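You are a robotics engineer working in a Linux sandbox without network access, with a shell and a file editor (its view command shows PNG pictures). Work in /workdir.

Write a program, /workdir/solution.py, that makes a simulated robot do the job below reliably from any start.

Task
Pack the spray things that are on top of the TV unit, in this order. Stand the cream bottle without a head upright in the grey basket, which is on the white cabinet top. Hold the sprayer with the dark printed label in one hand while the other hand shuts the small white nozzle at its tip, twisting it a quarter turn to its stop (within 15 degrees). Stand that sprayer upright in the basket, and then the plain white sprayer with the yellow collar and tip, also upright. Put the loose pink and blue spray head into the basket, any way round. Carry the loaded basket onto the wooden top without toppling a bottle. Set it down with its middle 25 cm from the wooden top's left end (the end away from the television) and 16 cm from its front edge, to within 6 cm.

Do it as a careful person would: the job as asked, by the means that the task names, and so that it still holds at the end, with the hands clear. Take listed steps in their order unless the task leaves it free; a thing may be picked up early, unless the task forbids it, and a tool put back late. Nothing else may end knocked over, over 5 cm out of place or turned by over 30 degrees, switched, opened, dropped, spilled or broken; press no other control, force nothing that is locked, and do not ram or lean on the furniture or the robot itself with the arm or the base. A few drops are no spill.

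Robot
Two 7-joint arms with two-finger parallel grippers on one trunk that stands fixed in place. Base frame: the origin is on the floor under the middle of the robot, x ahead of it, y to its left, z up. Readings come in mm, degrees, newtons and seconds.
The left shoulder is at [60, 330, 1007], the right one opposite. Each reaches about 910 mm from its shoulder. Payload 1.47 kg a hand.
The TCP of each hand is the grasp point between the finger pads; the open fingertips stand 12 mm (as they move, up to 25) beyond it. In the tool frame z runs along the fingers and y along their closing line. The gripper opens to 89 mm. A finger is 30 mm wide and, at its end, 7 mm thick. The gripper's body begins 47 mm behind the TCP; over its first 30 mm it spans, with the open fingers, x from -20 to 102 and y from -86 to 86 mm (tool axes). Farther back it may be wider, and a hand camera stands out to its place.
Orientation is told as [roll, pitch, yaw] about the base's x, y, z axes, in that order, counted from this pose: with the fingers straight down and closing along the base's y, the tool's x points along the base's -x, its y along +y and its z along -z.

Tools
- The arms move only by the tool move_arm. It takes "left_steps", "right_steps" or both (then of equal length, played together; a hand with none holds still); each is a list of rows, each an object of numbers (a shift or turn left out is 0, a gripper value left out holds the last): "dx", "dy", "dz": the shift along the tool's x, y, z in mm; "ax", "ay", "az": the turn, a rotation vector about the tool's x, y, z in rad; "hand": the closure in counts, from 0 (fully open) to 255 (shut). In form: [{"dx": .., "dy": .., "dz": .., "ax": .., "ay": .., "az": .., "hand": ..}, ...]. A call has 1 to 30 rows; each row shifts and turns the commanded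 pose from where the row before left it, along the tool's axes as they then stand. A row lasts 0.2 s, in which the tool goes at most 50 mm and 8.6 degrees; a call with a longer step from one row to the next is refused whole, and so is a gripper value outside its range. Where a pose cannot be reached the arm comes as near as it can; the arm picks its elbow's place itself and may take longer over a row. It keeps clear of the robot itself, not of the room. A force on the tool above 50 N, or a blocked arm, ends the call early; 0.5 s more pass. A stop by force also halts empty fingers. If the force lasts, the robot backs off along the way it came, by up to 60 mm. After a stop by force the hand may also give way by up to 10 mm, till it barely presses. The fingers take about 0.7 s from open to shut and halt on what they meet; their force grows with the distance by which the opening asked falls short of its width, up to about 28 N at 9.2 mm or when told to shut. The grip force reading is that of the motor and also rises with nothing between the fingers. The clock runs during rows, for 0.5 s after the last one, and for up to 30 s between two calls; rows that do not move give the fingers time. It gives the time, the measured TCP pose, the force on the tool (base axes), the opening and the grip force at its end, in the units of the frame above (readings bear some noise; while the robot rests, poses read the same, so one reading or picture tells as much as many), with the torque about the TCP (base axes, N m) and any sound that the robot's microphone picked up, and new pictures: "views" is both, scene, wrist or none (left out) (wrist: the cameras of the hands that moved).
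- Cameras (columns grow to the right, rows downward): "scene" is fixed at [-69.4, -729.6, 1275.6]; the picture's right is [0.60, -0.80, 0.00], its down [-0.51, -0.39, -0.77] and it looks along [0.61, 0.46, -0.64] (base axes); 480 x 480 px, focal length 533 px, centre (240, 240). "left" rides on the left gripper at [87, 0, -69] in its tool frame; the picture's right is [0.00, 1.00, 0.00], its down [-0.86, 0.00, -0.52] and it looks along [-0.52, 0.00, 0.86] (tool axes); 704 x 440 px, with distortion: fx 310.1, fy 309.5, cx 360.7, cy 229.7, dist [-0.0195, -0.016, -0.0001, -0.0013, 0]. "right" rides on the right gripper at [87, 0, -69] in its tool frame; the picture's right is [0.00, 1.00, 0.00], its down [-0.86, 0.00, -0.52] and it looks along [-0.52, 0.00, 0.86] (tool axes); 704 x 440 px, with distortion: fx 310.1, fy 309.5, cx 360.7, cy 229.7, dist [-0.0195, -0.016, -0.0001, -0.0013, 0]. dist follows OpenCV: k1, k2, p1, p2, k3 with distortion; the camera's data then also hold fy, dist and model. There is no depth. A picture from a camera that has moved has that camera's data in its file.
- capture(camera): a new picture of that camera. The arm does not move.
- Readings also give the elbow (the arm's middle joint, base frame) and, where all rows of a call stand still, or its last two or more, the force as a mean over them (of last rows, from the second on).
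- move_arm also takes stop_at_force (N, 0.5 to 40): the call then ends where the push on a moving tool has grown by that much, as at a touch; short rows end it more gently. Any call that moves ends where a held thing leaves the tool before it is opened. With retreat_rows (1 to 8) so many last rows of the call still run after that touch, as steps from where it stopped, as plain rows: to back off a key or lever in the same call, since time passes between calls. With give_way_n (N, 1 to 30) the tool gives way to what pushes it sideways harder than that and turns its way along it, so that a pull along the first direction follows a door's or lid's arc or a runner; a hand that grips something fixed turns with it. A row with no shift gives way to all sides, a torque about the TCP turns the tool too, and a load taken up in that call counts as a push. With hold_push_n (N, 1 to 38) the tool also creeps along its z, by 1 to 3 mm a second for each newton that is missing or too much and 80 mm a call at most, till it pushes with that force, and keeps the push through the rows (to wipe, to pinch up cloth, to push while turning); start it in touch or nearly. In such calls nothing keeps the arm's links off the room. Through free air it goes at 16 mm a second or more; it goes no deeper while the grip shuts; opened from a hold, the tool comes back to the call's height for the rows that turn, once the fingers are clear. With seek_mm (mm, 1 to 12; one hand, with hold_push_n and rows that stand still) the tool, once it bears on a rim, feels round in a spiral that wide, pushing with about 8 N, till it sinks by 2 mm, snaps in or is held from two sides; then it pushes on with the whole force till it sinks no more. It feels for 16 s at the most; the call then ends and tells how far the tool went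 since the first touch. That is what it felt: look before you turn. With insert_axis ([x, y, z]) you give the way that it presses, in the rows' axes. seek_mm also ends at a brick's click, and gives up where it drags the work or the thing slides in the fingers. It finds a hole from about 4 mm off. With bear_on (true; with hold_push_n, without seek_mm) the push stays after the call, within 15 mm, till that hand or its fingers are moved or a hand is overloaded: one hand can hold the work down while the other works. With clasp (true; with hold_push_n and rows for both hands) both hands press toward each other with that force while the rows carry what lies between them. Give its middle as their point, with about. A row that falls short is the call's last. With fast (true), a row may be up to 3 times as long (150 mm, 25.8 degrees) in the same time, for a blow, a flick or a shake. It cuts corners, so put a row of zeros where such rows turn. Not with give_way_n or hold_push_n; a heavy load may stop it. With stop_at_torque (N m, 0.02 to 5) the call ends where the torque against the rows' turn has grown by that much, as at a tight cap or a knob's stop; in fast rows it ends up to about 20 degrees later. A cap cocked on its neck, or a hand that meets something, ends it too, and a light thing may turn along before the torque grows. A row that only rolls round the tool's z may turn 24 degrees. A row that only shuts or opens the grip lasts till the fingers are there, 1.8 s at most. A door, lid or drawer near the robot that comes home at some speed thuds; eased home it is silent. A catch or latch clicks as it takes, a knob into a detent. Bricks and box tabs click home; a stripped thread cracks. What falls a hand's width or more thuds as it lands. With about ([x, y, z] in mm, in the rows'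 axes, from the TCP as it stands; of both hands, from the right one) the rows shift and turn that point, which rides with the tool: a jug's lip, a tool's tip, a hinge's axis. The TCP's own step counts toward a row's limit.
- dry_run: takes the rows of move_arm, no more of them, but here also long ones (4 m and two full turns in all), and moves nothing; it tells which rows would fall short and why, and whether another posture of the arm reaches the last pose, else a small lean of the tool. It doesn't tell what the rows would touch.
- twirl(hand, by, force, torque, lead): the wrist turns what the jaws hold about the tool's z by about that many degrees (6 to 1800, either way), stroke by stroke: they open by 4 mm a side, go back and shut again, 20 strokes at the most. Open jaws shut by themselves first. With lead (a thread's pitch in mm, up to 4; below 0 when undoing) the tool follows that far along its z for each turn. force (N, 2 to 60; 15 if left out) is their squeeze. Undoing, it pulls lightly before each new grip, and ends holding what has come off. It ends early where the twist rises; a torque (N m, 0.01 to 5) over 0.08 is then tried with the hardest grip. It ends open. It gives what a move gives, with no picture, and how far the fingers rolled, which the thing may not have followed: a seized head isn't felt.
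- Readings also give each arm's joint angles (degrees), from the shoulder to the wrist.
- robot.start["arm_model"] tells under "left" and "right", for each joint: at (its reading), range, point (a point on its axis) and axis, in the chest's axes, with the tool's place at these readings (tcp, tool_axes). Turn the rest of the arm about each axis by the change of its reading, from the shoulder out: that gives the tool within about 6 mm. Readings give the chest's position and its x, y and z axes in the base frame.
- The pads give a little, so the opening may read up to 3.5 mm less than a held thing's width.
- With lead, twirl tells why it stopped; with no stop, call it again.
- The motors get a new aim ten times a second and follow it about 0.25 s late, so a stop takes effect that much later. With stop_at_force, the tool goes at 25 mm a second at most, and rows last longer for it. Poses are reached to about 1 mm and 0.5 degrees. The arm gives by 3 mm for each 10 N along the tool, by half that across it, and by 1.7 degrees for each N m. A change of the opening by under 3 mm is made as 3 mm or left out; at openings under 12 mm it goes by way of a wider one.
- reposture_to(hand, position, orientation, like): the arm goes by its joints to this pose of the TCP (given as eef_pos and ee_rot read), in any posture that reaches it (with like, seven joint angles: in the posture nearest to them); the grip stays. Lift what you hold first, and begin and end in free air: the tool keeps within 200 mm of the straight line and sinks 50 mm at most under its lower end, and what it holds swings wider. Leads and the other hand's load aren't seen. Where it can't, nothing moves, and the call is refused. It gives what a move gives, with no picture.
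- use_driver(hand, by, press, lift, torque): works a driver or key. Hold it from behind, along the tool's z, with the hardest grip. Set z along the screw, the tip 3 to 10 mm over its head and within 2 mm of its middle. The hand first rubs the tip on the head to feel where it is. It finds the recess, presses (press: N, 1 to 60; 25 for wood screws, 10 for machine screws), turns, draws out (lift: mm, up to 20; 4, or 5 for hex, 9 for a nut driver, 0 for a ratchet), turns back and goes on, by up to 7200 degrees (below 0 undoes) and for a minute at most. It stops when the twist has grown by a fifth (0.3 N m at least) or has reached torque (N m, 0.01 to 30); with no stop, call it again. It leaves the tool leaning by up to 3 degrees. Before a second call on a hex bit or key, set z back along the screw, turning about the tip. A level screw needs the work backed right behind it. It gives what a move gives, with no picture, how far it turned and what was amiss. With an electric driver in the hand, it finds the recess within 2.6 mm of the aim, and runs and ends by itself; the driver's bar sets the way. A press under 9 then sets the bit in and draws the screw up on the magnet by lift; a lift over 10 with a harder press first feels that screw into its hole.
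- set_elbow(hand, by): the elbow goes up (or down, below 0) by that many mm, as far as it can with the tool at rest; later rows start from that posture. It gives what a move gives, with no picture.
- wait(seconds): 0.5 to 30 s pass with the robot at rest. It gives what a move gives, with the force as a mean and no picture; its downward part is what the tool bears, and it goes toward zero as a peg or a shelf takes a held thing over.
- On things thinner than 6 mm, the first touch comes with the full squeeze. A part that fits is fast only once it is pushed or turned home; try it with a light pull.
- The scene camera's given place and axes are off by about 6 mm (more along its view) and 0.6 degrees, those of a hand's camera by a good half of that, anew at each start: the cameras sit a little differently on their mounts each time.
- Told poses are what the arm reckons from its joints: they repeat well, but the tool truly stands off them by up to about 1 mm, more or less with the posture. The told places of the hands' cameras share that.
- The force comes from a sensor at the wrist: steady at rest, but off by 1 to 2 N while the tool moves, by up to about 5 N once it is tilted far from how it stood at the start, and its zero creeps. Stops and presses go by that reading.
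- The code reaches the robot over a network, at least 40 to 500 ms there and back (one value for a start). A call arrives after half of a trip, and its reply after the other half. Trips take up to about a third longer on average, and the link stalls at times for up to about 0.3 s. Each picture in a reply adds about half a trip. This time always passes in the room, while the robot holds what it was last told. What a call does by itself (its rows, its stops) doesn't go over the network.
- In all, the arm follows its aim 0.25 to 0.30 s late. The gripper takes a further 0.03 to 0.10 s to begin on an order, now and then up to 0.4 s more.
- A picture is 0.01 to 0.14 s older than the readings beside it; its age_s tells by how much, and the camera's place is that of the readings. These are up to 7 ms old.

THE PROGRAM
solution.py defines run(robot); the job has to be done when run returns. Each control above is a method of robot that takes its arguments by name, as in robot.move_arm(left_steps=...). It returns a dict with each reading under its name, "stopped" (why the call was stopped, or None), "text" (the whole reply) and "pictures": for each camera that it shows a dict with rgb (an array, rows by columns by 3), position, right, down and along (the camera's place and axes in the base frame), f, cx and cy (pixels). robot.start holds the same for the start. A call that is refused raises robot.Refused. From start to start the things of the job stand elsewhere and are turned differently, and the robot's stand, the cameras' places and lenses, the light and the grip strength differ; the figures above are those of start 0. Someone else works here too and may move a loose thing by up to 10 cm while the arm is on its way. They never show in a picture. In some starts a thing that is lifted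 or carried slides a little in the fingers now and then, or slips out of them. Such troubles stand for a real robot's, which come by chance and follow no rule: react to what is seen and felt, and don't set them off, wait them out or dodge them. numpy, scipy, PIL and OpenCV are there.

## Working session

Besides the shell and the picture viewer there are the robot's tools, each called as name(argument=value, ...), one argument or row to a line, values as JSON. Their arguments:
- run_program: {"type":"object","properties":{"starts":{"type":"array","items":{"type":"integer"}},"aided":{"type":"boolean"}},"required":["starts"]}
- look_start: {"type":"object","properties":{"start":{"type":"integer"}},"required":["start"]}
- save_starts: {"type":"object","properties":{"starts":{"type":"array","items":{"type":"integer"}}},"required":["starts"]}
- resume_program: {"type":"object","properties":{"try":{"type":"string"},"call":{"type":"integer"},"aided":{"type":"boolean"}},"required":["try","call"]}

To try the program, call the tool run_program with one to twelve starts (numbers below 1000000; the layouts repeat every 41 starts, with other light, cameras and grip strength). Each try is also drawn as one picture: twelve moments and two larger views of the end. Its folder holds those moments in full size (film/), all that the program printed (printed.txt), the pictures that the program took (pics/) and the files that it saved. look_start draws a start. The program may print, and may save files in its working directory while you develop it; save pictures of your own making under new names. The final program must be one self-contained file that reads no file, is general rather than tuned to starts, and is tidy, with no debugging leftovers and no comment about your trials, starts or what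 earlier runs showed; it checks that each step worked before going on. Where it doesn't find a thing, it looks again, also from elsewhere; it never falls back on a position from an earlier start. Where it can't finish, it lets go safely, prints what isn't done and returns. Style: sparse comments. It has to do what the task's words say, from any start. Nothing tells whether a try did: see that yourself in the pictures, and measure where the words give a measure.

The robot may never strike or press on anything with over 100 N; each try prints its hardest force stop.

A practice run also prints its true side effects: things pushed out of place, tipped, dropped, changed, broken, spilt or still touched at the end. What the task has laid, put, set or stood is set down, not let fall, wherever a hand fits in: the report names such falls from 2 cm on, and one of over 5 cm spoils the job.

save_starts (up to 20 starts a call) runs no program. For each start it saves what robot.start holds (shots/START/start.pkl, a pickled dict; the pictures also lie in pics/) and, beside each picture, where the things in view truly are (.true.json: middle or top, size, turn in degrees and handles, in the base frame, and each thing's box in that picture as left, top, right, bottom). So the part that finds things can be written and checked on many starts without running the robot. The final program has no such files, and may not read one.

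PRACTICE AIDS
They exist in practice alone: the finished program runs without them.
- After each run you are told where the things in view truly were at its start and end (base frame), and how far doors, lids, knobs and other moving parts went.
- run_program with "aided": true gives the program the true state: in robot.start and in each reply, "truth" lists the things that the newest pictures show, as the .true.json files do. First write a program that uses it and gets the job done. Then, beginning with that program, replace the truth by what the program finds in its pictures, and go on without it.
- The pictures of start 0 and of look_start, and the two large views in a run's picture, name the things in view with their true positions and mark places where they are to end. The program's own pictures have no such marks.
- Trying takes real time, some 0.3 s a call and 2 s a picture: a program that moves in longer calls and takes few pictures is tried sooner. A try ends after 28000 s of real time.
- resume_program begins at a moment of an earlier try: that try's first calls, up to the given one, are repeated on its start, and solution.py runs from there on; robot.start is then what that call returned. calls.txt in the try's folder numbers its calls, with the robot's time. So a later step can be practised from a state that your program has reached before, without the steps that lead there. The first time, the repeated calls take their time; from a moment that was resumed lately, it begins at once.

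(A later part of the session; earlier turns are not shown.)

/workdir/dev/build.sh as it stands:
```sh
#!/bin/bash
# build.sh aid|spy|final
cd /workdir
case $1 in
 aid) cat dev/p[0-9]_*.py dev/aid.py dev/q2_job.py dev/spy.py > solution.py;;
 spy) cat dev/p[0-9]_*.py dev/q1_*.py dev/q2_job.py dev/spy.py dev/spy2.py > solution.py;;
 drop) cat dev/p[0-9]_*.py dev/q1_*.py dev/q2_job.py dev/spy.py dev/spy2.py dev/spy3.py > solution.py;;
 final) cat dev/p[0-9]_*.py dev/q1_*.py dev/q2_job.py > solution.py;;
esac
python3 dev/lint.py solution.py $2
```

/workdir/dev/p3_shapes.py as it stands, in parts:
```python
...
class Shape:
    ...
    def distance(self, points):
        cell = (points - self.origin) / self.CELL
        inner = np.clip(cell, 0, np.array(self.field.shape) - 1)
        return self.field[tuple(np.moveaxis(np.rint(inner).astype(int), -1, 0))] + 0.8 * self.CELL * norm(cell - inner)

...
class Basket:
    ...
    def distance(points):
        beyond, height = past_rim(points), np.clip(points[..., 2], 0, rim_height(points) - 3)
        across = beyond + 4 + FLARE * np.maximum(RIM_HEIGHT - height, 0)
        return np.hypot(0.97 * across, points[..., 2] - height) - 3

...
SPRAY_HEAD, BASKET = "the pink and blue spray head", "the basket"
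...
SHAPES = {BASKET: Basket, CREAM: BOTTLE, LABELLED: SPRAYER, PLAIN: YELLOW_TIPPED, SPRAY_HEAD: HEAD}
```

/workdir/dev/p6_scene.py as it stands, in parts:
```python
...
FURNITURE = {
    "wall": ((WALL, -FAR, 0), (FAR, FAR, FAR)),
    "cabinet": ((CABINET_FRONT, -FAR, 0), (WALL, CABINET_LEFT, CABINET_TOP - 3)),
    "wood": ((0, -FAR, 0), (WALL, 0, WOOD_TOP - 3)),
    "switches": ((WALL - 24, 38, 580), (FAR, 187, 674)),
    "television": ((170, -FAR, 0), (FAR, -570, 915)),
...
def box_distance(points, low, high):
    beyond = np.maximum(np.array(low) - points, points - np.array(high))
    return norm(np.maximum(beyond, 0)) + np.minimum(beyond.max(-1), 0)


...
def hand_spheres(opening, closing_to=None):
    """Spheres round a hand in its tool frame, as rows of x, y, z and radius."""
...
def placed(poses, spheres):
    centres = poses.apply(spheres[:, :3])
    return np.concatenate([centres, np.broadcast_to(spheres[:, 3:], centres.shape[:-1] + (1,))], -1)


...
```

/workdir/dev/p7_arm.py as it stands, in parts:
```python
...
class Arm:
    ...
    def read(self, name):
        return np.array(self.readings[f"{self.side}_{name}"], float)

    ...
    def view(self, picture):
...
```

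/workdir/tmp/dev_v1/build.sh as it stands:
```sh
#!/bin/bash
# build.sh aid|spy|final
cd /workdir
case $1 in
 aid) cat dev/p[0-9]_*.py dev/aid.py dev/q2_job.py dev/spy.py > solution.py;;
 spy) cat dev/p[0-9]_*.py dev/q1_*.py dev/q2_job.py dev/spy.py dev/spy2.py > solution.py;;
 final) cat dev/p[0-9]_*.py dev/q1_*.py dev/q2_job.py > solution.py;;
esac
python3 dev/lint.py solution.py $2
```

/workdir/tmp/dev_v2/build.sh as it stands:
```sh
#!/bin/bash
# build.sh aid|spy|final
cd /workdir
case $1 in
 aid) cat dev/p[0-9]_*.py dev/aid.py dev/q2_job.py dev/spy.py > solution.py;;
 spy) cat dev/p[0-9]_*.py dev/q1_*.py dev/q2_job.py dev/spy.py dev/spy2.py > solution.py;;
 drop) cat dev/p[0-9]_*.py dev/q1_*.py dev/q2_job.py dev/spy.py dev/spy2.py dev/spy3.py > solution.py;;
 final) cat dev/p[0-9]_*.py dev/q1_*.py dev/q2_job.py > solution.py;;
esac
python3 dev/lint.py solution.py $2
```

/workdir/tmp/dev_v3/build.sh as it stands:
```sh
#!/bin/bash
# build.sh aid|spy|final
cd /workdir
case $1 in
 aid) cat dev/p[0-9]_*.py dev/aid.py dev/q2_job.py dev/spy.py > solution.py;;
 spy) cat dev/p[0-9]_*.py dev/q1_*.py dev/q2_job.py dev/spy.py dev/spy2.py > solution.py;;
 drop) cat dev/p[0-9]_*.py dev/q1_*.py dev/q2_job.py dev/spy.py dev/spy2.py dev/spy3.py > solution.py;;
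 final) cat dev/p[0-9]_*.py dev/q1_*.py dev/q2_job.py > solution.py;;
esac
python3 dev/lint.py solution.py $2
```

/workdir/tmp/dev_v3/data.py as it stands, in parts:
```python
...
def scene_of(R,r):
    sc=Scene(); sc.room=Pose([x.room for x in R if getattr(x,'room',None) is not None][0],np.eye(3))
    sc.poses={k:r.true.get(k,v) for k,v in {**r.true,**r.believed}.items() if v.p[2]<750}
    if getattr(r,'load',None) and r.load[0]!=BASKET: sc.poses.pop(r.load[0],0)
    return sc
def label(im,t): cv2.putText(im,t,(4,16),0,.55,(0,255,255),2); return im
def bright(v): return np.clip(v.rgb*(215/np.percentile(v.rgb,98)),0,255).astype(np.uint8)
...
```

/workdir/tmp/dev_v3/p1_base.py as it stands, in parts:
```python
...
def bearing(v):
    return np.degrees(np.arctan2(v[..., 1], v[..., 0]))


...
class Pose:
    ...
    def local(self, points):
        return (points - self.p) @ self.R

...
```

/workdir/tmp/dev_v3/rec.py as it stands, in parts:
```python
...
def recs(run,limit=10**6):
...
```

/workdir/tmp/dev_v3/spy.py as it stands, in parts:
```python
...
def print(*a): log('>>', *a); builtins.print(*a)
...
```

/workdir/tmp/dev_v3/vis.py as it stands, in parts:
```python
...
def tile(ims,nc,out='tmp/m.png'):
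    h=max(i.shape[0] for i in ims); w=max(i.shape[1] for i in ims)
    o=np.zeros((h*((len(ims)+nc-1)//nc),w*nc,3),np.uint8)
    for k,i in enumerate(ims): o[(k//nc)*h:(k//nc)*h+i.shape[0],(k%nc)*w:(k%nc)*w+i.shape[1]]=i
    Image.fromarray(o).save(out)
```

```bash
cd /workdir; dev/build.sh spy
```

```text
(no output)
```

run_program(
  starts=[99,103,104,107,108,110,120,121],
  aided=true,
)

```text
start 99: the program ran to its end; ended at 362 s after 156 calls; force stops 0; side effects: none; picture: runs/020_start99/film.png
truly, at the start (base frame, mm): spray bottle middle [505.0, -194.0, 519.0], turned 93.0 degrees; grey basket top [468.0, 71.0, 423.0], turned -3.0 degrees; garden sprayer middle [500.0, -398.0, 519.0], turned -90.0 degrees; triggerless white spray head nozzle middle [500.0, -349.0, 645.0], turned to 90.0 degrees (shut 0.0, open 90.0); triggerless sprayer middle [500.0, -568.0, 519.0], turned -90.0 degrees; pink and blue spray head middle [651.0, -5.0, 515.0], turned 60.0 degrees; basket middle [468.0, 71.0, 473.0], turned -3.0 degrees; wooden tv unit top top [560.0, -340.0, 442.0], turned -90.0 degrees; triggerless white spray head middle [500.0, -394.0, 550.0], turned -90.0 degrees; triggerless yellow-tipped spray head nozzle middle [500.0, -519.0, 645.0], turned to 90.0 degrees (shut 0.0, open 90.0); triggerless yellow-tipped spray head middle [500.0, -564.0, 550.0], turned -90.0 degrees; tv light switch middle [703.0, 21.0, 625.0], turned to 6.0 degrees (shut -6.0, open 6.0); wall lights switch middle [703.0, 52.0, 625.0], turned to 6.0 degrees (shut -6.0, open 6.0); ceiling light switch middle [703.0, 83.0, 625.0], turned to 6.0 degrees (shut -6.0, open 6.0)
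truly, at the end (base frame, mm): spray bottle middle [519.0, -396.0, 522.0], turned 8.0 degrees; grey basket top [561.0, -311.0, 445.0], turned -90.0 degrees; garden sprayer middle [600.0, -313.0, 522.0], turned 152.0 degrees; triggerless white spray head nozzle middle [643.0, -335.0, 648.0], turned to 0.0 degrees (shut 0.0, open 90.0); triggerless sprayer middle [518.0, -233.0, 522.0], turned -103.0 degrees; pink and blue spray head middle [593.0, -429.0, 538.0], turned -147.0 degrees; basket middle [561.0, -311.0, 495.0], turned -90.0 degrees; wooden tv unit top top [560.0, -340.0, 442.0], turned -90.0 degrees; triggerless yellow-tipped spray head middle [519.0, -229.0, 553.0], turned -103.0 degrees; triggerless yellow-tipped spray head nozzle middle [529.0, -185.0, 648.0], turned to 90.0 degrees (shut 0.0, open 90.0); triggerless white spray head middle [603.0, -314.0, 553.0], turned 152.0 degrees; pink and blue spray head trigger middle [618.0, -413.0, 488.0], turned to -0.0 degrees (shut 0.0, open 20.0)
truly, parts that move: triggerless white spray head nozzle turns from 0 (shut) to 90 (open) degrees: 90 at the start, -0 to 90 on the way, 0 at the end; triggerless yellow-tipped spray head nozzle turns from 0 (shut) to 90 (open) degrees: 90 at the start, 90 to 90 on the way, 90 at the end; tv light switch turns from -6 (shut) to 6 (open) degrees: 6 at the start, 6 to 6 on the way, 6 at the end; wall lights switch turns from -6 (shut) to 6 (open) degrees: 6 at the start, 6 to 6 on the way, 6 at the end; ceiling light switch turns from -6 (shut) to 6 (open) degrees: 6 at the start, 6 to 6 on the way, 6 at the end; pink and blue spray head trigger turns from 0 (shut) to 20 (open) degrees: -0 at the start, -0 to -0 on the way, -0 at the end; pink and blue spray head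 nozzle turns from 0 (shut) to 90 (open) degrees: 90 at the start, 90 to 90 on the way, 90 at the end
Setback: the left arm was stopped: stopped in row 7 (left hand): the arm was blocked (hand on something outside); the commanded pose is now the measured one.
All done.

start 103: the program ran to its end; ended at 313 s after 145 calls; force stops 0; side effects: none; picture: runs/020_start103/film.png
truly, at the start (base frame, mm): spray bottle middle [523.0, -249.0, 519.0], turned 88.0 degrees; grey basket top [555.0, 112.0, 423.0], turned -179.0 degrees; garden sprayer middle [496.0, -370.0, 519.0], turned -90.0 degrees; triggerless white spray head nozzle middle [496.0, -321.0, 645.0], turned to 90.0 degrees (shut 0.0, open 90.0); triggerless sprayer middle [496.0, -540.0, 519.0], turned -90.0 degrees; pink and blue spray head middle [627.0, -24.0, 513.0], turned 60.0 degrees; basket middle [555.0, 112.0, 473.0], turned -179.0 degrees; wooden tv unit top top [610.0, -390.0, 442.0], turned -90.0 degrees; triggerless white spray head middle [496.0, -366.0, 550.0], turned -90.0 degrees; ceiling light switch middle [753.0, 32.0, 625.0], turned to 6.0 degrees (shut -6.0, open 6.0); wall lights switch middle [753.0, 1.0, 625.0], turned to 6.0 degrees (shut -6.0, open 6.0); triggerless yellow-tipped spray head nozzle middle [496.0, -491.0, 645.0], turned to 90.0 degrees (shut 0.0, open 90.0); tv light switch middle [753.0, -30.0, 625.0], turned to 6.0 degrees (shut -6.0, open 6.0); triggerless yellow-tipped spray head middle [496.0, -536.0, 550.0], turned -90.0 degrees; pink and blue spray head trigger middle [612.0, -50.0, 463.0], turned to -0.0 degrees (shut 0.0, open 20.0)
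truly, at the end (base frame, mm): spray bottle middle [571.0, -443.0, 522.0], turned 34.0 degrees; grey basket top [611.0, -361.0, 445.0], turned 90.0 degrees; garden sprayer middle [651.0, -357.0, 522.0], turned 151.0 degrees; triggerless white spray head nozzle middle [694.0, -381.0, 648.0], turned to 0.0 degrees (shut 0.0, open 90.0); triggerless sprayer middle [563.0, -277.0, 522.0], turned -122.0 degrees; pink and blue spray head middle [678.0, -450.0, 538.0], turned 31.0 degrees; basket middle [611.0, -361.0, 495.0], turned 90.0 degrees; wooden tv unit top top [610.0, -390.0, 442.0], turned -90.0 degrees; triggerless yellow-tipped spray head middle [565.0, -273.0, 553.0], turned -122.0 degrees; triggerless yellow-tipped spray head nozzle middle [589.0, -235.0, 648.0], turned to 90.0 degrees (shut 0.0, open 90.0); triggerless white spray head middle [654.0, -359.0, 553.0], turned 151.0 degrees; basket middle [420.0, 800.0, 813.0], turned -4.0 degrees
truly, parts that move: triggerless white spray head nozzle turns from 0 (shut) to 90 (open) degrees: 90 at the start, -0 to 90 on the way, 0 at the end; ceiling light switch turns from -6 (shut) to 6 (open) degrees: 6 at the start, 6 to 6 on the way, 6 at the end; wall lights switch turns from -6 (shut) to 6 (open) degrees: 6 at the start, 6 to 6 on the way, 6 at the end; triggerless yellow-tipped spray head nozzle turns from 0 (shut) to 90 (open) degrees: 90 at the start, 90 to 90 on the way, 90 at the end; tv light switch turns from -6 (shut) to 6 (open) degrees: 6 at the start, 6 to 6 on the way, 6 at the end; pink and blue spray head trigger turns from 0 (shut) to 20 (open) degrees: -0 at the start, -0 to -0 on the way, -0 at the end; pink and blue spray head nozzle turns from 0 (shut) to 90 (open) degrees: 90 at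 the start, 90 to 90 on the way, 90 at the end; right white drawer slides from 0 (shut) to 260 (open) mm: 0 at the start, 0 to 0 on the way, 0 at the end
All done.

start 104: the program ran to its end; ended at 335 s after 163 calls; force stops 0; side effects: none; picture: runs/020_start104/film.png
truly, at the start (base frame, mm): spray bottle middle [470.0, -177.0, 519.0], turned -91.0 degrees; grey basket top [476.0, 102.0, 423.0], turned -14.0 degrees; garden sprayer middle [500.0, -378.0, 519.0], turned -90.0 degrees; triggerless white spray head nozzle middle [500.0, -329.0, 645.0], turned to 90.0 degrees (shut 0.0, open 90.0); triggerless sprayer middle [500.0, -548.0, 519.0], turned -90.0 degrees; pink and blue spray head middle [647.0, 31.0, 513.0], turned 68.0 degrees; basket middle [476.0, 102.0, 473.0], turned -14.0 degrees; wooden tv unit top top [560.0, -340.0, 442.0], turned -90.0 degrees; ceiling light switch middle [703.0, 82.0, 625.0], turned to 6.0 degrees (shut -6.0, open 6.0); wall lights switch middle [703.0, 51.0, 625.0], turned to 6.0 degrees (shut -6.0, open 6.0); tv light switch middle [703.0, 20.0, 625.0], turned to 6.0 degrees (shut -6.0, open 6.0); triggerless white spray head middle [500.0, -374.0, 550.0], turned -90.0 degrees; triggerless yellow-tipped spray head nozzle middle [500.0, -499.0, 645.0], turned to 90.0 degrees (shut 0.0, open 90.0); pink and blue spray head trigger middle [636.0, 4.0, 463.0], turned to -0.0 degrees (shut 0.0, open 20.0); triggerless yellow-tipped spray head middle [500.0, -544.0, 550.0], turned -90.0 degrees
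truly, at the end (base frame, mm): spray bottle middle [608.0, -303.0, 522.0], turned -156.0 degrees; grey basket top [567.0, -310.0, 445.0], turned -90.0 degrees; garden sprayer middle [524.0, -394.0, 522.0], turned 152.0 degrees; triggerless white spray head nozzle middle [567.0, -417.0, 648.0], turned to 0.0 degrees (shut 0.0, open 90.0); triggerless sprayer middle [525.0, -227.0, 522.0], turned -90.0 degrees; pink and blue spray head middle [593.0, -198.0, 538.0], turned 166.0 degrees; basket middle [567.0, -310.0, 495.0], turned -90.0 degrees; wooden tv unit top top [560.0, -340.0, 442.0], turned -90.0 degrees; triggerless white spray head middle [528.0, -396.0, 553.0], turned 152.0 degrees; triggerless yellow-tipped spray head middle [525.0, -223.0, 553.0], turned -90.0 degrees; triggerless yellow-tipped spray head nozzle middle [525.0, -178.0, 648.0], turned to 90.0 degrees (shut 0.0, open 90.0); basket middle [370.0, 850.0, 813.0], turned -4.0 degrees
truly, parts that move: triggerless white spray head nozzle turns from 0 (shut) to 90 (open) degrees: 90 at the start, -0 to 90 on the way, 0 at the end; ceiling light switch turns from -6 (shut) to 6 (open) degrees: 6 at the start, 6 to 6 on the way, 6 at the end; wall lights switch turns from -6 (shut) to 6 (open) degrees: 6 at the start, 6 to 6 on the way, 6 at the end; tv light switch turns from -6 (shut) to 6 (open) degrees: 6 at the start, 6 to 6 on the way, 6 at the end; triggerless yellow-tipped spray head nozzle turns from 0 (shut) to 90 (open) degrees: 90 at the start, 90 to 90 on the way, 90 at the end; pink and blue spray head trigger turns from 0 (shut) to 20 (open) degrees: -0 at the start, -0 to -0 on the way, -0 at the end; pink and blue spray head nozzle turns from 0 (shut) to 90 (open) degrees: 90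 at the start, 90 to 90 on the way, 90 at the end; left white drawer slides from 0 (shut) to 260 (open) mm: 0 at the start, 0 to 0 on the way, 0 at the end
All done.

start 107: the program ran to its end; ended at 320 s after 159 calls; force stops 0; side effects: none; picture: runs/020_start107/film.png
truly, at the start (base frame, mm): spray bottle middle [490.0, -294.0, 519.0], turned -90.0 degrees; grey basket top [536.0, 107.0, 423.0], turned 21.0 degrees; garden sprayer middle [550.0, -417.0, 519.0], turned -90.0 degrees; triggerless white spray head nozzle middle [550.0, -369.0, 645.0], turned to 90.0 degrees (shut 0.0, open 90.0); triggerless sprayer middle [550.0, -587.0, 519.0], turned -90.0 degrees; pink and blue spray head middle [669.0, 13.0, 513.0], turned 60.0 degrees; basket middle [536.0, 107.0, 473.0], turned 21.0 degrees; wooden tv unit top top [610.0, -340.0, 442.0], turned -90.0 degrees; triggerless white spray head middle [550.0, -413.0, 550.0], turned -90.0 degrees; tv light switch middle [753.0, 20.0, 625.0], turned to 6.0 degrees (shut -6.0, open 6.0); wall lights switch middle [753.0, 51.0, 625.0], turned to 6.0 degrees (shut -6.0, open 6.0); ceiling light switch middle [753.0, 82.0, 625.0], turned to 6.0 degrees (shut -6.0, open 6.0); triggerless yellow-tipped spray head middle [550.0, -583.0, 550.0], turned -90.0 degrees; pink and blue spray head trigger middle [655.0, -13.0, 463.0], turned to -0.0 degrees (shut 0.0, open 20.0); pink and blue spray head nozzle middle [644.0, -32.0, 436.0], turned to 90.0 degrees (shut 0.0, open 90.0)
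truly, at the end (base frame, mm): spray bottle middle [566.0, -393.0, 522.0], turned -137.0 degrees; grey basket top [611.0, -312.0, 445.0], turned -90.0 degrees; garden sprayer middle [651.0, -308.0, 522.0], turned 129.0 degrees; triggerless white spray head nozzle middle [682.0, -346.0, 648.0], turned to 0.0 degrees (shut 0.0, open 90.0); triggerless sprayer middle [567.0, -226.0, 522.0], turned -127.0 degrees; pink and blue spray head middle [648.0, -392.0, 538.0], turned 160.0 degrees; basket middle [611.0, -312.0, 495.0], turned -90.0 degrees; wooden tv unit top top [610.0, -340.0, 442.0], turned -90.0 degrees; triggerless yellow-tipped spray head middle [569.0, -223.0, 553.0], turned -127.0 degrees; triggerless yellow-tipped spray head nozzle middle [596.0, -187.0, 648.0], turned to 90.0 degrees (shut 0.0, open 90.0); triggerless white spray head middle [653.0, -311.0, 553.0], turned 129.0 degrees
truly, parts that move: triggerless white spray head nozzle turns from 0 (shut) to 90 (open) degrees: 90 at the start, -0 to 90 on the way, 0 at the end; tv light switch turns from -6 (shut) to 6 (open) degrees: 6 at the start, 6 to 6 on the way, 6 at the end; wall lights switch turns from -6 (shut) to 6 (open) degrees: 6 at the start, 6 to 6 on the way, 6 at the end; ceiling light switch turns from -6 (shut) to 6 (open) degrees: 6 at the start, 6 to 6 on the way, 6 at the end; pink and blue spray head trigger turns from 0 (shut) to 20 (open) degrees: -0 at the start, -0 to -0 on the way, -0 at the end; pink and blue spray head nozzle turns from 0 (shut) to 90 (open) degrees: 90 at the start, 90 to 90 on the way, 90 at the end; triggerless yellow-tipped spray head nozzle turns from 0 (shut) to 90 (open) degrees: 90 at the start, 90 to 90 on the way, 90 at the end; right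 white drawer slides from 0 (shut) to 260 (open) mm: 0 at the start, 0 to 0 on the way, 0 at the end
All done.

start 108: the program ran to its end; ended at 316 s after 149 calls; force stops 0; side effects: none; picture: runs/020_start108/film.png
truly, at the start (base frame, mm): spray bottle middle [600.0, -131.0, 519.0], turned -90.0 degrees; grey basket top [640.0, 158.0, 423.0], turned 1.0 degrees; garden sprayer middle [600.0, -281.0, 519.0], turned -90.0 degrees; triggerless white spray head nozzle middle [600.0, -233.0, 645.0], turned to 90.0 degrees (shut 0.0, open 90.0); triggerless sprayer middle [600.0, -451.0, 519.0], turned -90.0 degrees; pink and blue spray head middle [730.0, 20.0, 513.0], turned 89.0 degrees; basket middle [640.0, 158.0, 473.0], turned 1.0 degrees; wooden tv unit top top [660.0, -340.0, 442.0], turned -90.0 degrees; ceiling light switch middle [803.0, 82.0, 625.0], turned to 6.0 degrees (shut -6.0, open 6.0); wall lights switch middle [803.0, 51.0, 625.0], turned to 6.0 degrees (shut -6.0, open 6.0); tv light switch middle [803.0, 20.0, 625.0], turned to 6.0 degrees (shut -6.0, open 6.0); triggerless white spray head middle [600.0, -277.0, 550.0], turned -90.0 degrees; triggerless yellow-tipped spray head nozzle middle [600.0, -403.0, 645.0], turned to 90.0 degrees (shut 0.0, open 90.0); triggerless yellow-tipped spray head middle [600.0, -447.0, 550.0], turned -90.0 degrees
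truly, at the end (base frame, mm): spray bottle middle [624.0, -389.0, 522.0], turned -148.0 degrees; grey basket top [664.0, -307.0, 445.0], turned -90.0 degrees; garden sprayer middle [708.0, -309.0, 522.0], turned 134.0 degrees; triggerless white spray head nozzle middle [742.0, -344.0, 648.0], turned to 0.0 degrees (shut 0.0, open 90.0); triggerless sprayer middle [619.0, -221.0, 522.0], turned -166.0 degrees; pink and blue spray head middle [729.0, -208.0, 538.0], turned 30.0 degrees; basket middle [664.0, -307.0, 495.0], turned -90.0 degrees; wooden tv unit top top [660.0, -340.0, 442.0], turned -90.0 degrees; triggerless yellow-tipped spray head middle [623.0, -221.0, 553.0], turned -166.0 degrees; triggerless yellow-tipped spray head nozzle middle [667.0, -210.0, 648.0], turned to 90.0 degrees (shut 0.0, open 90.0); triggerless white spray head middle [711.0, -312.0, 553.0], turned 134.0 degrees
truly, parts that move: triggerless white spray head nozzle turns from 0 (shut) to 90 (open) degrees: 90 at the start, -0 to 90 on the way, 0 at the end; ceiling light switch turns from -6 (shut) to 6 (open) degrees: 6 at the start, 6 to 6 on the way, 6 at the end; wall lights switch turns from -6 (shut) to 6 (open) degrees: 6 at the start, 6 to 6 on the way, 6 at the end; tv light switch turns from -6 (shut) to 6 (open) degrees: 6 at the start, 6 to 6 on the way, 6 at the end; triggerless yellow-tipped spray head nozzle turns from 0 (shut) to 90 (open) degrees: 90 at the start, 90 to 90 on the way, 90 at the end; pink and blue spray head trigger turns from 0 (shut) to 20 (open) degrees: -0 at the start, -0 to -0 on the way, -0 at the end; pink and blue spray head nozzle turns from 0 (shut) to 90 (open) degrees: 90 at the start, 90 to 90 on the way, 90 at the end; left white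 drawer slides from 0 (shut) to 260 (open) mm: 0 at the start, 0 to 0 on the way, 0 at the end
All done.

start 110: the program ran to its end; ended at 358 s after 169 calls; force stops 0; side effects: none; picture: runs/020_start110/film.png
truly, at the start (base frame, mm): spray bottle middle [548.0, -187.0, 519.0], turned 95.0 degrees; grey basket top [538.0, 98.0, 423.0], turned 149.0 degrees; garden sprayer middle [550.0, -398.0, 519.0], turned -90.0 degrees; triggerless white spray head nozzle middle [550.0, -349.0, 645.0], turned to 90.0 degrees (shut 0.0, open 90.0); triggerless sprayer middle [550.0, -568.0, 519.0], turned -90.0 degrees; pink and blue spray head middle [700.0, 38.0, 486.0], turned 35.0 degrees; basket middle [538.0, 98.0, 473.0], turned 149.0 degrees; wooden tv unit top top [610.0, -340.0, 442.0], turned -90.0 degrees; triggerless white spray head middle [550.0, -394.0, 550.0], turned -90.0 degrees; triggerless yellow-tipped spray head nozzle middle [550.0, -519.0, 645.0], turned to 90.0 degrees (shut 0.0, open 90.0); ceiling light switch middle [753.0, 83.0, 625.0], turned to 6.0 degrees (shut -6.0, open 6.0); wall lights switch middle [753.0, 52.0, 625.0], turned to 6.0 degrees (shut -6.0, open 6.0); triggerless yellow-tipped spray head middle [550.0, -564.0, 550.0], turned -90.0 degrees; tv light switch middle [753.0, 21.0, 625.0], turned to 6.0 degrees (shut -6.0, open 6.0)
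truly, at the end (base frame, mm): spray bottle middle [658.0, -310.0, 522.0], turned 72.0 degrees; grey basket top [614.0, -311.0, 445.0], turned 90.0 degrees; garden sprayer middle [571.0, -394.0, 522.0], turned 167.0 degrees; triggerless white spray head nozzle middle [619.0, -405.0, 648.0], turned to 0.0 degrees (shut 0.0, open 90.0); triggerless sprayer middle [573.0, -227.0, 522.0], turned -59.0 degrees; pink and blue spray head middle [645.0, -212.0, 538.0], turned 150.0 degrees; basket middle [614.0, -311.0, 495.0], turned 90.0 degrees; wooden tv unit top top [610.0, -340.0, 442.0], turned -90.0 degrees; triggerless white spray head middle [575.0, -395.0, 553.0], turned 167.0 degrees; triggerless yellow-tipped spray head nozzle middle [548.0, -185.0, 648.0], turned to 90.0 degrees (shut 0.0, open 90.0); triggerless yellow-tipped spray head middle [571.0, -224.0, 553.0], turned -59.0 degrees
truly, parts that move: triggerless white spray head nozzle turns from 0 (shut) to 90 (open) degrees: 90 at the start, -0 to 90 on the way, 0 at the end; triggerless yellow-tipped spray head nozzle turns from 0 (shut) to 90 (open) degrees: 90 at the start, 90 to 90 on the way, 90 at the end; ceiling light switch turns from -6 (shut) to 6 (open) degrees: 6 at the start, 6 to 6 on the way, 6 at the end; wall lights switch turns from -6 (shut) to 6 (open) degrees: 6 at the start, 6 to 6 on the way, 6 at the end; tv light switch turns from -6 (shut) to 6 (open) degrees: 6 at the start, 6 to 6 on the way, 6 at the end; pink and blue spray head trigger turns from 0 (shut) to 20 (open) degrees: -0 at the start, -0 to -0 on the way, -0 at the end; pink and blue spray head nozzle turns from 0 (shut) to 90 (open) degrees: 90 at the start, 90 to 90 on the way, 90 at the end; left white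 drawer slides from 0 (shut) to 260 (open) mm: 0 at the start, 0 to 0 on the way, 0 at the end
Setback: the basket was in the way of the pink and blue spray head.
All done.

start 120: the program ran to its end; ended at 289 s after 144 calls; force stops 0; side effects: none; picture: runs/020_start120/film.png
truly, at the start (base frame, mm): spray bottle middle [550.0, -138.0, 519.0], turned -90.0 degrees; grey basket top [570.0, 111.0, 423.0], turned -90.0 degrees; garden sprayer middle [550.0, -288.0, 519.0], turned -90.0 degrees; triggerless white spray head nozzle middle [550.0, -239.0, 645.0], turned to 90.0 degrees (shut 0.0, open 90.0); triggerless sprayer middle [550.0, -458.0, 519.0], turned -90.0 degrees; pink and blue spray head middle [720.0, -102.0, 485.0], turned 3.0 degrees; basket middle [570.0, 111.0, 473.0], turned -90.0 degrees; ceiling light switch middle [753.0, 83.0, 625.0], turned to 6.0 degrees (shut -6.0, open 6.0); wall lights switch middle [753.0, 52.0, 625.0], turned to 6.0 degrees (shut -6.0, open 6.0); tv light switch middle [753.0, 21.0, 625.0], turned to 6.0 degrees (shut -6.0, open 6.0); triggerless white spray head middle [550.0, -284.0, 550.0], turned -90.0 degrees; triggerless yellow-tipped spray head nozzle middle [550.0, -409.0, 645.0], turned to 90.0 degrees (shut 0.0, open 90.0); triggerless yellow-tipped spray head middle [550.0, -454.0, 550.0], turned -90.0 degrees
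truly, at the end (base frame, mm): spray bottle middle [652.0, -304.0, 522.0], turned -65.0 degrees; grey basket top [612.0, -307.0, 445.0], turned -90.0 degrees; garden sprayer middle [567.0, -223.0, 522.0], turned -121.0 degrees; triggerless white spray head nozzle middle [592.0, -181.0, 648.0], turned to 0.0 degrees (shut 0.0, open 90.0); triggerless sprayer middle [573.0, -395.0, 522.0], turned -31.0 degrees; pink and blue spray head middle [670.0, -380.0, 538.0], turned 59.0 degrees; basket middle [612.0, -307.0, 495.0], turned -90.0 degrees; wooden tv unit top top [610.0, -340.0, 442.0], turned -90.0 degrees; triggerless yellow-tipped spray head nozzle middle [531.0, -370.0, 648.0], turned to 90.0 degrees (shut 0.0, open 90.0); triggerless yellow-tipped spray head middle [569.0, -393.0, 553.0], turned -31.0 degrees; triggerless white spray head middle [569.0, -220.0, 553.0], turned -121.0 degrees; basket middle [420.0, 850.0, 813.0], turned -4.0 degrees
truly, parts that move: triggerless white spray head nozzle turns from 0 (shut) to 90 (open) degrees: 90 at the start, -0 to 90 on the way, 0 at the end; ceiling light switch turns from -6 (shut) to 6 (open) degrees: 6 at the start, 6 to 6 on the way, 6 at the end; wall lights switch turns from -6 (shut) to 6 (open) degrees: 6 at the start, 6 to 6 on the way, 6 at the end; tv light switch turns from -6 (shut) to 6 (open) degrees: 6 at the start, 6 to 6 on the way, 6 at the end; triggerless yellow-tipped spray head nozzle turns from 0 (shut) to 90 (open) degrees: 90 at the start, 90 to 90 on the way, 90 at the end; pink and blue spray head trigger turns from 0 (shut) to 20 (open) degrees: -0 at the start, -0 to -0 on the way, -0 at the end; pink and blue spray head nozzle turns from 0 (shut) to 90 (open) degrees: 90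 at the start, 90 to 90 on the way, 90 at the end; left white drawer slides from 0 (shut) to 260 (open) mm: 0 at the start, 0 to 0 on the way, 0 at the end
All done.

start 121: the program ran to its end; ended at 584 s after 298 calls; force stops 0; side effects: none; picture: runs/020_start121/film.png
truly, at the start (base frame, mm): spray bottle middle [646.0, -103.0, 519.0], turned 3.0 degrees; grey basket top [602.0, 126.0, 423.0], turned 169.0 degrees; garden sprayer middle [600.0, -363.0, 519.0], turned -90.0 degrees; triggerless white spray head nozzle middle [600.0, -315.0, 645.0], turned to 90.0 degrees (shut 0.0, open 90.0); triggerless sprayer middle [600.0, -533.0, 519.0], turned -90.0 degrees; pink and blue spray head middle [734.0, -33.0, 535.0], turned 78.0 degrees; basket middle [602.0, 126.0, 473.0], turned 169.0 degrees; wooden tv unit top top [660.0, -290.0, 442.0], turned -90.0 degrees; triggerless white spray head middle [600.0, -359.0, 550.0], turned -90.0 degrees; triggerless yellow-tipped spray head nozzle middle [600.0, -485.0, 645.0], turned to 90.0 degrees (shut 0.0, open 90.0); triggerless yellow-tipped spray head middle [600.0, -529.0, 550.0], turned -90.0 degrees; tv light switch middle [803.0, 70.0, 625.0], turned to 6.0 degrees (shut -6.0, open 6.0); wall lights switch middle [803.0, 101.0, 625.0], turned to 6.0 degrees (shut -6.0, open 6.0); ceiling light switch middle [803.0, 132.0, 625.0], turned to 6.0 degrees (shut -6.0, open 6.0)
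truly, at the end (base frame, mm): spray bottle middle [726.0, -262.0, 522.0], turned -57.0 degrees; grey basket top [666.0, -264.0, 445.0], turned 89.0 degrees; garden sprayer middle [707.0, -354.0, 510.0], turned -78.0 degrees; triggerless white spray head nozzle middle [805.0, -269.0, 543.0], turned to 0.1 degrees (shut 0.0, open 90.0); triggerless sprayer middle [704.0, -160.0, 510.0], turned -98.0 degrees; pink and blue spray head middle [749.0, -164.0, 538.0], turned 70.0 degrees; basket middle [666.0, -264.0, 495.0], turned 89.0 degrees; wooden tv unit top top [660.0, -290.0, 442.0], turned -90.0 degrees
truly, parts that move: triggerless white spray head nozzle turns from 0 (shut) to 90 (open) degrees: 90 at the start, -0 to 90 on the way, 0.1 at the end; triggerless yellow-tipped spray head nozzle turns from 0 (shut) to 90 (open) degrees: 90 at the start, 90 to 90 on the way, 90 at the end; tv light switch turns from -6 (shut) to 6 (open) degrees: 6 at the start, 6 to 6 on the way, 6 at the end; wall lights switch turns from -6 (shut) to 6 (open) degrees: 6 at the start, 6 to 6 on the way, 6 at the end; ceiling light switch turns from -6 (shut) to 6 (open) degrees: 6 at the start, 6 to 6 on the way, 6 at the end; pink and blue spray head trigger turns from 0 (shut) to 20 (open) degrees: -0 at the start, -0 to -0 on the way, -0 at the end; pink and blue spray head nozzle turns from 0 (shut) to 90 (open) degrees: 90 at the start, 90 to 90 on the way, 90 at the end
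Setback: the right arm was refused a move: it found no way there; nothing moved.
Setback: no hand can reach the labelled sprayer.
Setback: no hand can reach the labelled sprayer.
Setback: no hand can reach the labelled sprayer.
Setback: no hand can reach the labelled sprayer.
Setback: no hand can reach the labelled sprayer.
Setback: no hand can reach the labelled sprayer.
Setback: no hand can reach the labelled sprayer.
Setback: no hand can reach the labelled sprayer.
Setback: no hand can reach the labelled sprayer.
Stopping: too many tries.
Not done: packing the labelled sprayer, packing the plain sprayer.
```

```bash
cd /workdir; n=$(grep -n "PLAN the pink" runs/020_start121/log.txt | head -1 | cut -d: -f1); sed -n "$n,+72p" runs/020_start121/log.txt | sed -E 's/  */ /g; s/the pink and blue spray //' | cut -c1-150; echo ======; grep -B14 -A8 "Setback" runs/020_start99/log.txt | sed -E 's/  */ /g' | cut -c1-170
```

```text
PLAN head right w 4.4 cost 1.2 heading 1 tilt 30 goal [515.1 199.5 517. ] tilt 180 sway [ 35.4 -35.4 0. ]
111 t243 r spy_close/close_on/grip [506.8 101.5 695.8] F [-0.5 0.1 0.1] o 38.0 
112 t245 r spy_close/close_on/travel [692. -14. 693.7] F [-0.5 0.2 -0.1] o 38.0 6.0 
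113 look r pick/spy_close/close_on/look
 match pink q0.69 e1.9 t174/1 moved 3
 match bask q0.60 e8.4/1 moved 13
 match labe q0.73 e4.4/0 moved 4
114 t248 r spy_close/close_on/glide [711.8 -12.6 634.1] F [-0.4 -0.3 -0.3] o 38.0 
115 t250 r spy_close/close_on/glide [731.5 -12.9 603.2] F [ 0. 0.1 -0.5] o 38.0 
116 t251 r spy_close/close_on/grip [732.2 -13.2 604.9] F [ 0.5 -0.4 3. ] o 4.6 
117 t254 r pack/pick/glide [767.2 -50.3 813.1] F [-0.4 0. -0.1] o 4.6 
118 t256 r pack/set_down/travel [511.3 212.3 819.2] F [-0.1 -0.2 -0.5] o 4.6 4.0 
119 look r pack/set_down/look
 hold pink 1 q0.56 g0.53 e2.1 t173/1 change [ 7.9 12.8]
120 t259 l check_hold/side_view/travel [519.2 368.9 800.9] F [-1.5 1.2 -0.4] o 31.9 2.0 
121 look l set_down/check_hold/side_view/look
122 t261 l side_view/park/travel [391.4 421.4 860.5] F [0.9 0.2 0.4] o 31.9 0.0 
 hold pink 2 q0.48 g0.36 e2.2 t173/0 change [ 7.1 12.1]
 match bask q0.51 e2.7/0 moved 6
 match labe q0.55 e1.1/1 moved 1
123 t263 r pack/set_down/glide [512. 215.1 818.4] F [-0.6 -0.2 -0.4] o 4.6 
124 t272 r pack/set_down/glide [512.6 213.4 614.2] F [-0.4 0. -0.4] o 4.6 
125 t275 r pack/set_down/glide [513.3 213.5 585.6] F [-0.4 0.1 0.2] o 4.6 stopped in row 12 (right hand): the force on the tool changed by as much as 
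126 t276 r set_down/withdraw/grip [512.2 213.8 585.9] F [-0.5 -0.1 0. ] o 38.0 
127 t278 r set_down/withdraw/glide [473.9 200.3 693.8] F [-0.3 -0.1 -0.1] o 38.0 
128 look r pack/find_all/find/look
 match pink q0.75 e4.8 t175/1 moved 2
129 t282 r look_at/park/travel [ 412.4 -257.6 828.6] F [-0.4 0.2 0. ] o 38.0 1.0 
130 t283 r look_at/park/travel [ 392.6 -410.1 860.4] F [-0.5 0. -0.2] o 38.0 1.0 
131 t285 l review/look_at/travel [525.7 154.8 784.9] F [0.7 1. 0.3] o 31.9 3.0 
132 look l review/look_at/look
 match bask q0.55 e2.4/0 moved 7
 match crea q0.81 e2.3 moved 2
 match labe q0.66 e2.3/0 moved 2
 match plai q0.66 e1.0/3 moved 2
 match pink q0.52 e6.4 t176/3 moved 3
PLAN the basket right w 3.2 cost 1.4 heading 79 tilt 13 goal [ 661.4 -259.3 442. ] tilt 0 sway 0
133 t291 l close_on/park/travel [393. 410.3 859.9] F [0.7 0.4 0.1] o 31.9 1.0 
134 t292 r spy_close/close_on/grip [ 393. -409.7 860.1] F [-0.4 0. 0.2] o 30.0 
135 t295 r spy_close/close_on/travel [569.3 1. 697.2] F [-0.2 0. -0.1] o 30.0 1.0 
136 look r move_basket/spy_close/close_on/look
 match bask q0.69 e3.5/0 moved 3
 match crea q0.55 e6.5 moved 8
 match labe q0.61 e1.2/0 moved 2
 match pink q0.68 e2.2 t174/0 moved 3
 match plai q0.69 e5.7/3 moved 7
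137 t298 r spy_close/close_on/glide [567.3 4.5 556.7] F [-0.5 0. -0.1] o 30.0 
138 look r move_basket/spy_close/close_on/look
 match bask q0.70 e7.0/0 moved 7
 match crea q0.44 e7.1 moved 9
 match labe q0.51 e3.2/5 moved 4
 match pink q0.65 e2.8 t173/0 moved 4
 match plai q0.54 e7.1/0 moved 9
139 t300 r spy_close/close_on/glide [567.8 13.4 521. ] F [-0.3 0.3 0. ] o 30.0 
140 t303 r spy_close/close_on/glide [570.8 22.5 484.6] F [-0.5 -0.1 -0.1] o 30.0 
141 t304 r spy_close/close_on/grip [570.8 22.2 484.5] F [-0.6 -0.7 0.1] o 3.0 
142 t306 r deliver/move_basket/glide [570.2 22.4 531.4] F [-0.4 0.1 -3.5] o 3.0 
143 t312 r deliver/move_basket/glide [ 547. -251.8 529.4] F [-0.4 0.1 -3.3] o 3.4 
144 t314 r move_basket/lower/glide [ 547.3 -253. 523.4] F [-0.4 0.2 -2.8] o 3.0 stopped in row 5 (right hand): the force on the tool changed by as muc
145 t316 r lower/withdraw/grip [ 546.6 -251.7 524. ] F [-0.2 0. 0. ] o 30.0 
146 t318 r lower/withdraw/glide [ 529.3 -253.4 696.9] F [-0.1 -0.1 0.1] o 30.0 
147 look r deliver/find_all/find/look
 match bask q0.60 e2.5/0 moved 6
148 t321 r review/look_at/travel [ 583.5 -270.6 806.6] F [-0.4 0. -0.1] o 30.0 3.0 
149 look r review/look_at/look
 match bask q0.66 e4.6/0 moved 3
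 match crea q0.63 e3.2 moved 27
 match labe q0.08 e52.5/133 moved 20
 match plai q0.11 e51.4/75 moved 4
 match pink q0.16 e36.2 t179/55 moved 2
150 look r review/find_all/find/look
 match crea q0.62 e3.5 moved 27
151 t324 r find/look_at/travel [ 619.1 -271.3 808.9] F [-0.3 0. 0. ] o 30.0 3.0 
======
124 t288 l pack/set_down/travel [541.8 73.8 800.4] F [-0.2 0. -0.1] o 4.3 0.0 
125 t290 l pack/set_down/travel [584.5 110.2 794.8] F [-0.6 -0.4 -0.9] o 4.3 0.0 
126 look l pack/set_down/look
 hold pink 1 q0.49 g0.13 e1.4 t174/5 change [5.4 6.3]
127 t295 r check_hold/side_view/travel [466.2 -30.7 786.1] F [-0.1 -1. 0. ] o 52.0 2.0 
128 look r set_down/check_hold/side_view/look
129 t299 r side_view/park/travel [ 392. -421.3 859.8] F [-0.6 -0.1 0.4] o 52.0 1.0 
 hold pink 2 q0.56 g0.22 e1.8 t172/1 change [ 5.7 10.4]
 match plai q0.45 e2.4/1 moved 3
130 t301 l pack/set_down/glide [589.2 116.5 794.3] F [-0.9 -0.6 -1.1] o 4.3 
131 t310 l pack/set_down/glide [589.3 115.6 589. ] F [-0.9 -0.6 -0.8] o 4.3 
132 t313 l pack/set_down/glide [589.3 116.7 560.7] F [-1.2 -0.4 0.5] o 4.3 stopped in row 12 (left hand): the force on the tool changed by as much as was asked; the comma
133 t315 l set_down/withdraw/grip [589.3 116.6 560.6] F [-0.8 -0.6 -0.7] o 38.0 
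134 t317 l set_down/withdraw/glide [594.4 172.8 643.6] F [-1. -0.7 -0.4] o 38.0 stopped in row 7 (left hand): the arm was blocked (hand on something outside); the command
>> Setback: the left arm was stopped: stopped in row 7 (left hand): the arm was blocked (hand on something outside); the commanded pose is now the measured one.
135 look l pack/find_all/find/look
 match pink q0.45 e2.3 t173/1 moved 1
136 t319 l look_at/rise/glide [593.5 172.2 686.3] F [-0.6 -0.6 -0.7] o 38.0 
137 t321 l review/look_at/travel [473.5 72.8 794.6] F [ 0.4 -0.3 1. ] o 38.0 1.0 
138 look l review/look_at/look
 match bask q0.64 e3.5/0 moved 15
 match crea q0.74 e0.7 moved 7
 match labe q0.67 e1.6/0 moved 6
```

```bash
cd /workdir; for r in runs/020*; do grep -hE "^   hold " $r/log.txt | sed -E 's/  */ /g; s/^ hold //; s/change //' | tr '\n' '|' | sed "s/^/$(basename $r) /" | cut -c1-400; echo; done; grep -E "wait|twist" runs/020_start108/log.txt | grep wait | cut -c1-120
```

```text
020_start103 crea 1 q0.63 g0.01 e3.8 [3.7 1. ]|labe 2 q0.45 g0.01 e6.1/2 t2 [8. 2.7]|labe 1 q0.38 g-0.01 e3.6/1 [4.1 1.7]|plai 1 q0.67 g0.02 e2.7/2 [1.4 1.9]|pink 1 q0.60 g0.21 e2.8 t174/1 [5.1 6.9]|pink 2 q0.63 g0.17 e3.2 t174/0 [6.2 7.2]|

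020_start104 crea 1 q0.65 g-0.00 e4.3 [3.2 0.5]|labe 2 q0.48 g0.04 e5.6/2 t2 [8.5 2.3]|labe 1 q0.38 g0.01 e5.4/2 [2.9 2.8]|plai 1 q0.78 g0.00 e5.8/0 [3.3 0.6]|pink 1 q0.65 g0.33 e4.0 t174/0 [4.4 5.7]|pink 2 q0.60 g0.25 e2.3 t175/0 [6.4 5.5]|

020_start107 crea 1 q0.61 g0.12 e8.5 t6 [7.5 7. ]|labe 2 q0.47 g0.01 e2.1/1 [2.7 1.4]|labe 1 q0.44 g0.04 e2.9/1 [3.2 1.9]|plai 1 q0.66 g0.08 e9.2/1 t1 [9.1 1.7]|plai 2 q0.37 g0.02 e3.4/2 [3.3 2. ]|pink 1 q0.54 g0.33 e2.4 t172/0 [5.5 9.8]|pink 2 q0.56 g0.30 e5.7 t172/1 [5.1 9.6]|

020_start108 crea 1 q0.49 g0.01 e3.9 t1 [5.4 2. ]|labe 2 q0.28 g0.01 e5.5/1 t1 [4.1 1.3]|labe 1 q0.46 g0.04 e31.2/8 t8 [33.4 8.3]|plai 1 q0.75 g-0.01 e1.5/0 [0.4 0.6]|pink 1 q0.43 g0.32 e3.2 t175/2 [5.8 5.2]|pink 2 q0.68 g0.18 e1.2 t175/1 [6.1 5.4]|

020_start110 crea 1 q0.62 g-0.01 e2.6 [4.5 2.9]|labe 2 q0.45 g0.03 e5.3/1 t1 [4.7 2. ]|labe 1 q0.42 g0.02 e2.3/1 [1.7 2.4]|plai 1 q0.66 g0.00 e1.7/0 [1.3 0.9]|pink 1 q0.49 g0.11 e1.8 t176/0 [0.6 3.2]|pink 2 q0.55 g0.07 e2.6 t176/0 [1.5 3. ]|

020_start120 crea 1 q0.69 g0.01 e4.3 [4.3 1.7]|labe 2 q0.48 g0.03 e3.4/1 [3.4 1.7]|labe 1 q0.46 g0.03 e5.4/2 [5. 3.3]|plai 1 q0.74 g0.00 e1.0/1 [0.8 2.2]|pink 1 q0.60 g0.03 e1.2 t177/0 [2.7 2.6]|pink 2 q0.57 g0.03 e1.6 t177/0 [2.1 2.6]|

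020_start121 crea 1 q0.62 g0.07 e4.9 t1 [0.9 2. ]|labe 2 q0.46 g0.00 e1.7/0 [0.6 0.5]|labe 1 q0.54 g0.03 e3.7/0 [4. 0.4]|plai 1 q0.60 g0.06 e7.7/2 t2 [8.3 2. ]|plai 2 q0.36 g0.02 e4.4/2 t1 [5.6 2.4]|pink 1 q0.56 g0.53 e2.1 t173/1 [ 7.9 12.8]|pink 2 q0.48 g0.36 e2.2 t173/0 [ 7.1 12.1]|

020_start99 crea 1 q0.66 g0.06 e13.9 t6 [13. 6.3]|crea 2 q0.56 g0.02 e2.5 t1 [2.4 3.4]|labe 2 q0.45 g0.03 e2.0/1 [2.6 1.2]|labe 1 q0.40 g0.02 e2.2/1 t1 [4.1 1.7]|plai 1 q0.66 g0.01 e1.0/1 [1.8 0.7]|pink 1 q0.49 g0.13 e1.4 t174/5 [5.4 6.3]|pink 2 q0.56 g0.22 e1.8 t172/1 [ 5.7 10.4]|

62 wait [   0.  -10. -210.] [50. 40. 20.] [-0.2 -1.3 -0.6] [ 0.8 -0.3 -0.8] 14.4 18.8
64 wait [ -50.   40. -170.] [130. -20. -60.] [ 0.7 -1.3 -0.1] [ 0.  -0.2 -1.4] 14.4 18.8
66 wait [  40.   50. -190.] [ 50.   0. -20.] [ 0.9 -1.5 -0.5] [ 0.3 -0.2 -0.6] 14.4 18.8
68 wait [ -10.   30. -160.] [20. 10. 20.] [ 0.4 -1.4 -0.4] [ 0.5  0.  -1. ] 14.4 18.8
70 wait [ -10.   60. -180.] [ 40. -50.   0.] [ 0.7 -1.3  0.5] [ 0.  -0.6 -1.7] 14.4 18.8
72 wait [  30.   50. -120.] [ 20. -10. -60.] [ 0.7 -1.3  0.9] [ 0.2 -0.3 -2.2] 14.4 18.8
74 wait [ -60.   50. -230.] [100.   0.  50.] [ 0.9 -0.9  0.7] [ 0.1 -1.2 -2.5] 14.4 19.2
76 wait [  80.   40. -110.] [-80. -20. -40.] [ 0.3 -1.8  1.4] [ 0.3  0.1 -3. ] 14.4 19.2
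78 wait [ -40.   70. -220.] [ 70. -30.  50.] [ 0.8 -1.4  1.1] [ 0.2 -0.5 -2.6] 14.4 19.2
80 wait [   0.  180. -150.] [  60. -130.  -20.] [ 1.  -1.5  0.5] [ 0.1 -0.5 -1.8] 14.4 19.2
```

```bash
cd /workdir; cat > tmp/h4.py <<'EOF'
exec(open('/workdir/dev/rec.py').read())
np.set_printoptions(precision=1,suppress=True,linewidth=200)
RR=recs('020_start99'); R={r.n:r for r in RR}
b=R[135]; t=b.view.tool; print(t.p,'z',t.R[:,2],'x',t.R[:,0],'room',b.room); sc=scene_of(RR,b); sp=placed(t,hand_spheres(38)); L=sc.room.local(sp[:,:3])
for k,box in FURNITURE.items():
    d=box_distance(L,*box)-sp[:,3]
    if d.min()<40: print(k,d.min().round(1),hand_spheres(38)[d.argmin()],sp[d.argmin()])
for k,p in sc.poses.items():
    d=SHAPES[k].distance(p.local(sp[:,:3]))-sp[:,3]; print(k,p.p,d.min().round(1),hand_spheres(38)[d.argmin()])
for n in (126,135,138): print(n,{k.split()[1][:4]:(v.p,int(bearing(v.R[:,0]))) for k,v in R[n].true.items()})
R2={r.n:r for r in recs('020_start121')}
for n in (138,147): print(n,R2[n].view.tool.p,R2[n].view.tool.R[:,0],{k.split()[1][:4]:(R2[n].true[BASKET].local(v.p),int(v.tilt)) for k,v in R2[n].true.items()},R2[n].true[BASKET].p,bearing(R2[n].true[BASKET].R[:,0]))
ims=[label(cv2.resize(bright(r.view),None,fx=.6,fy=.6,interpolation=cv2.INTER_AREA),str(r.n)) for r in (R2[136],R2[138],R2[147],R[128],R[135],R[138])]
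tile(ims,3)
EOF
python3 tmp/h4.py; ls runs/020_start121/film; sed -n '141,147p' runs/020_start121/calls.txt
```

```text
00_0s.png
01_44s.png
02_65s.png
03_107s.png
04_137s.png
05_173s.png
06_208s.png
07_264s.png
08_330s.png
09_413s.png
10_487s.png
11_584s.png
141 304.2 s move_arm
142 306.3 s move_arm
143 312.7 s move_arm
144 314.2 s move_arm
145 316.1 s move_arm
146 318.4 s move_arm
147 318.5 s captureTraceback (most recent call last):
  File "/workdir/tmp/h4.py", line 3, in <module>
    RR=recs('020_start99'); R={r.n:r for r in RR}
  File "<string>", line 14, in recs
  File "dev/p7_arm.py", line 226, in view
    view.blockers = self.other.bare_spheres
                    ^^^^^^^^^^^^^^^^^^^^^^^
AttributeError: 'NoArm' object has no attribute 'bare_spheres'
```

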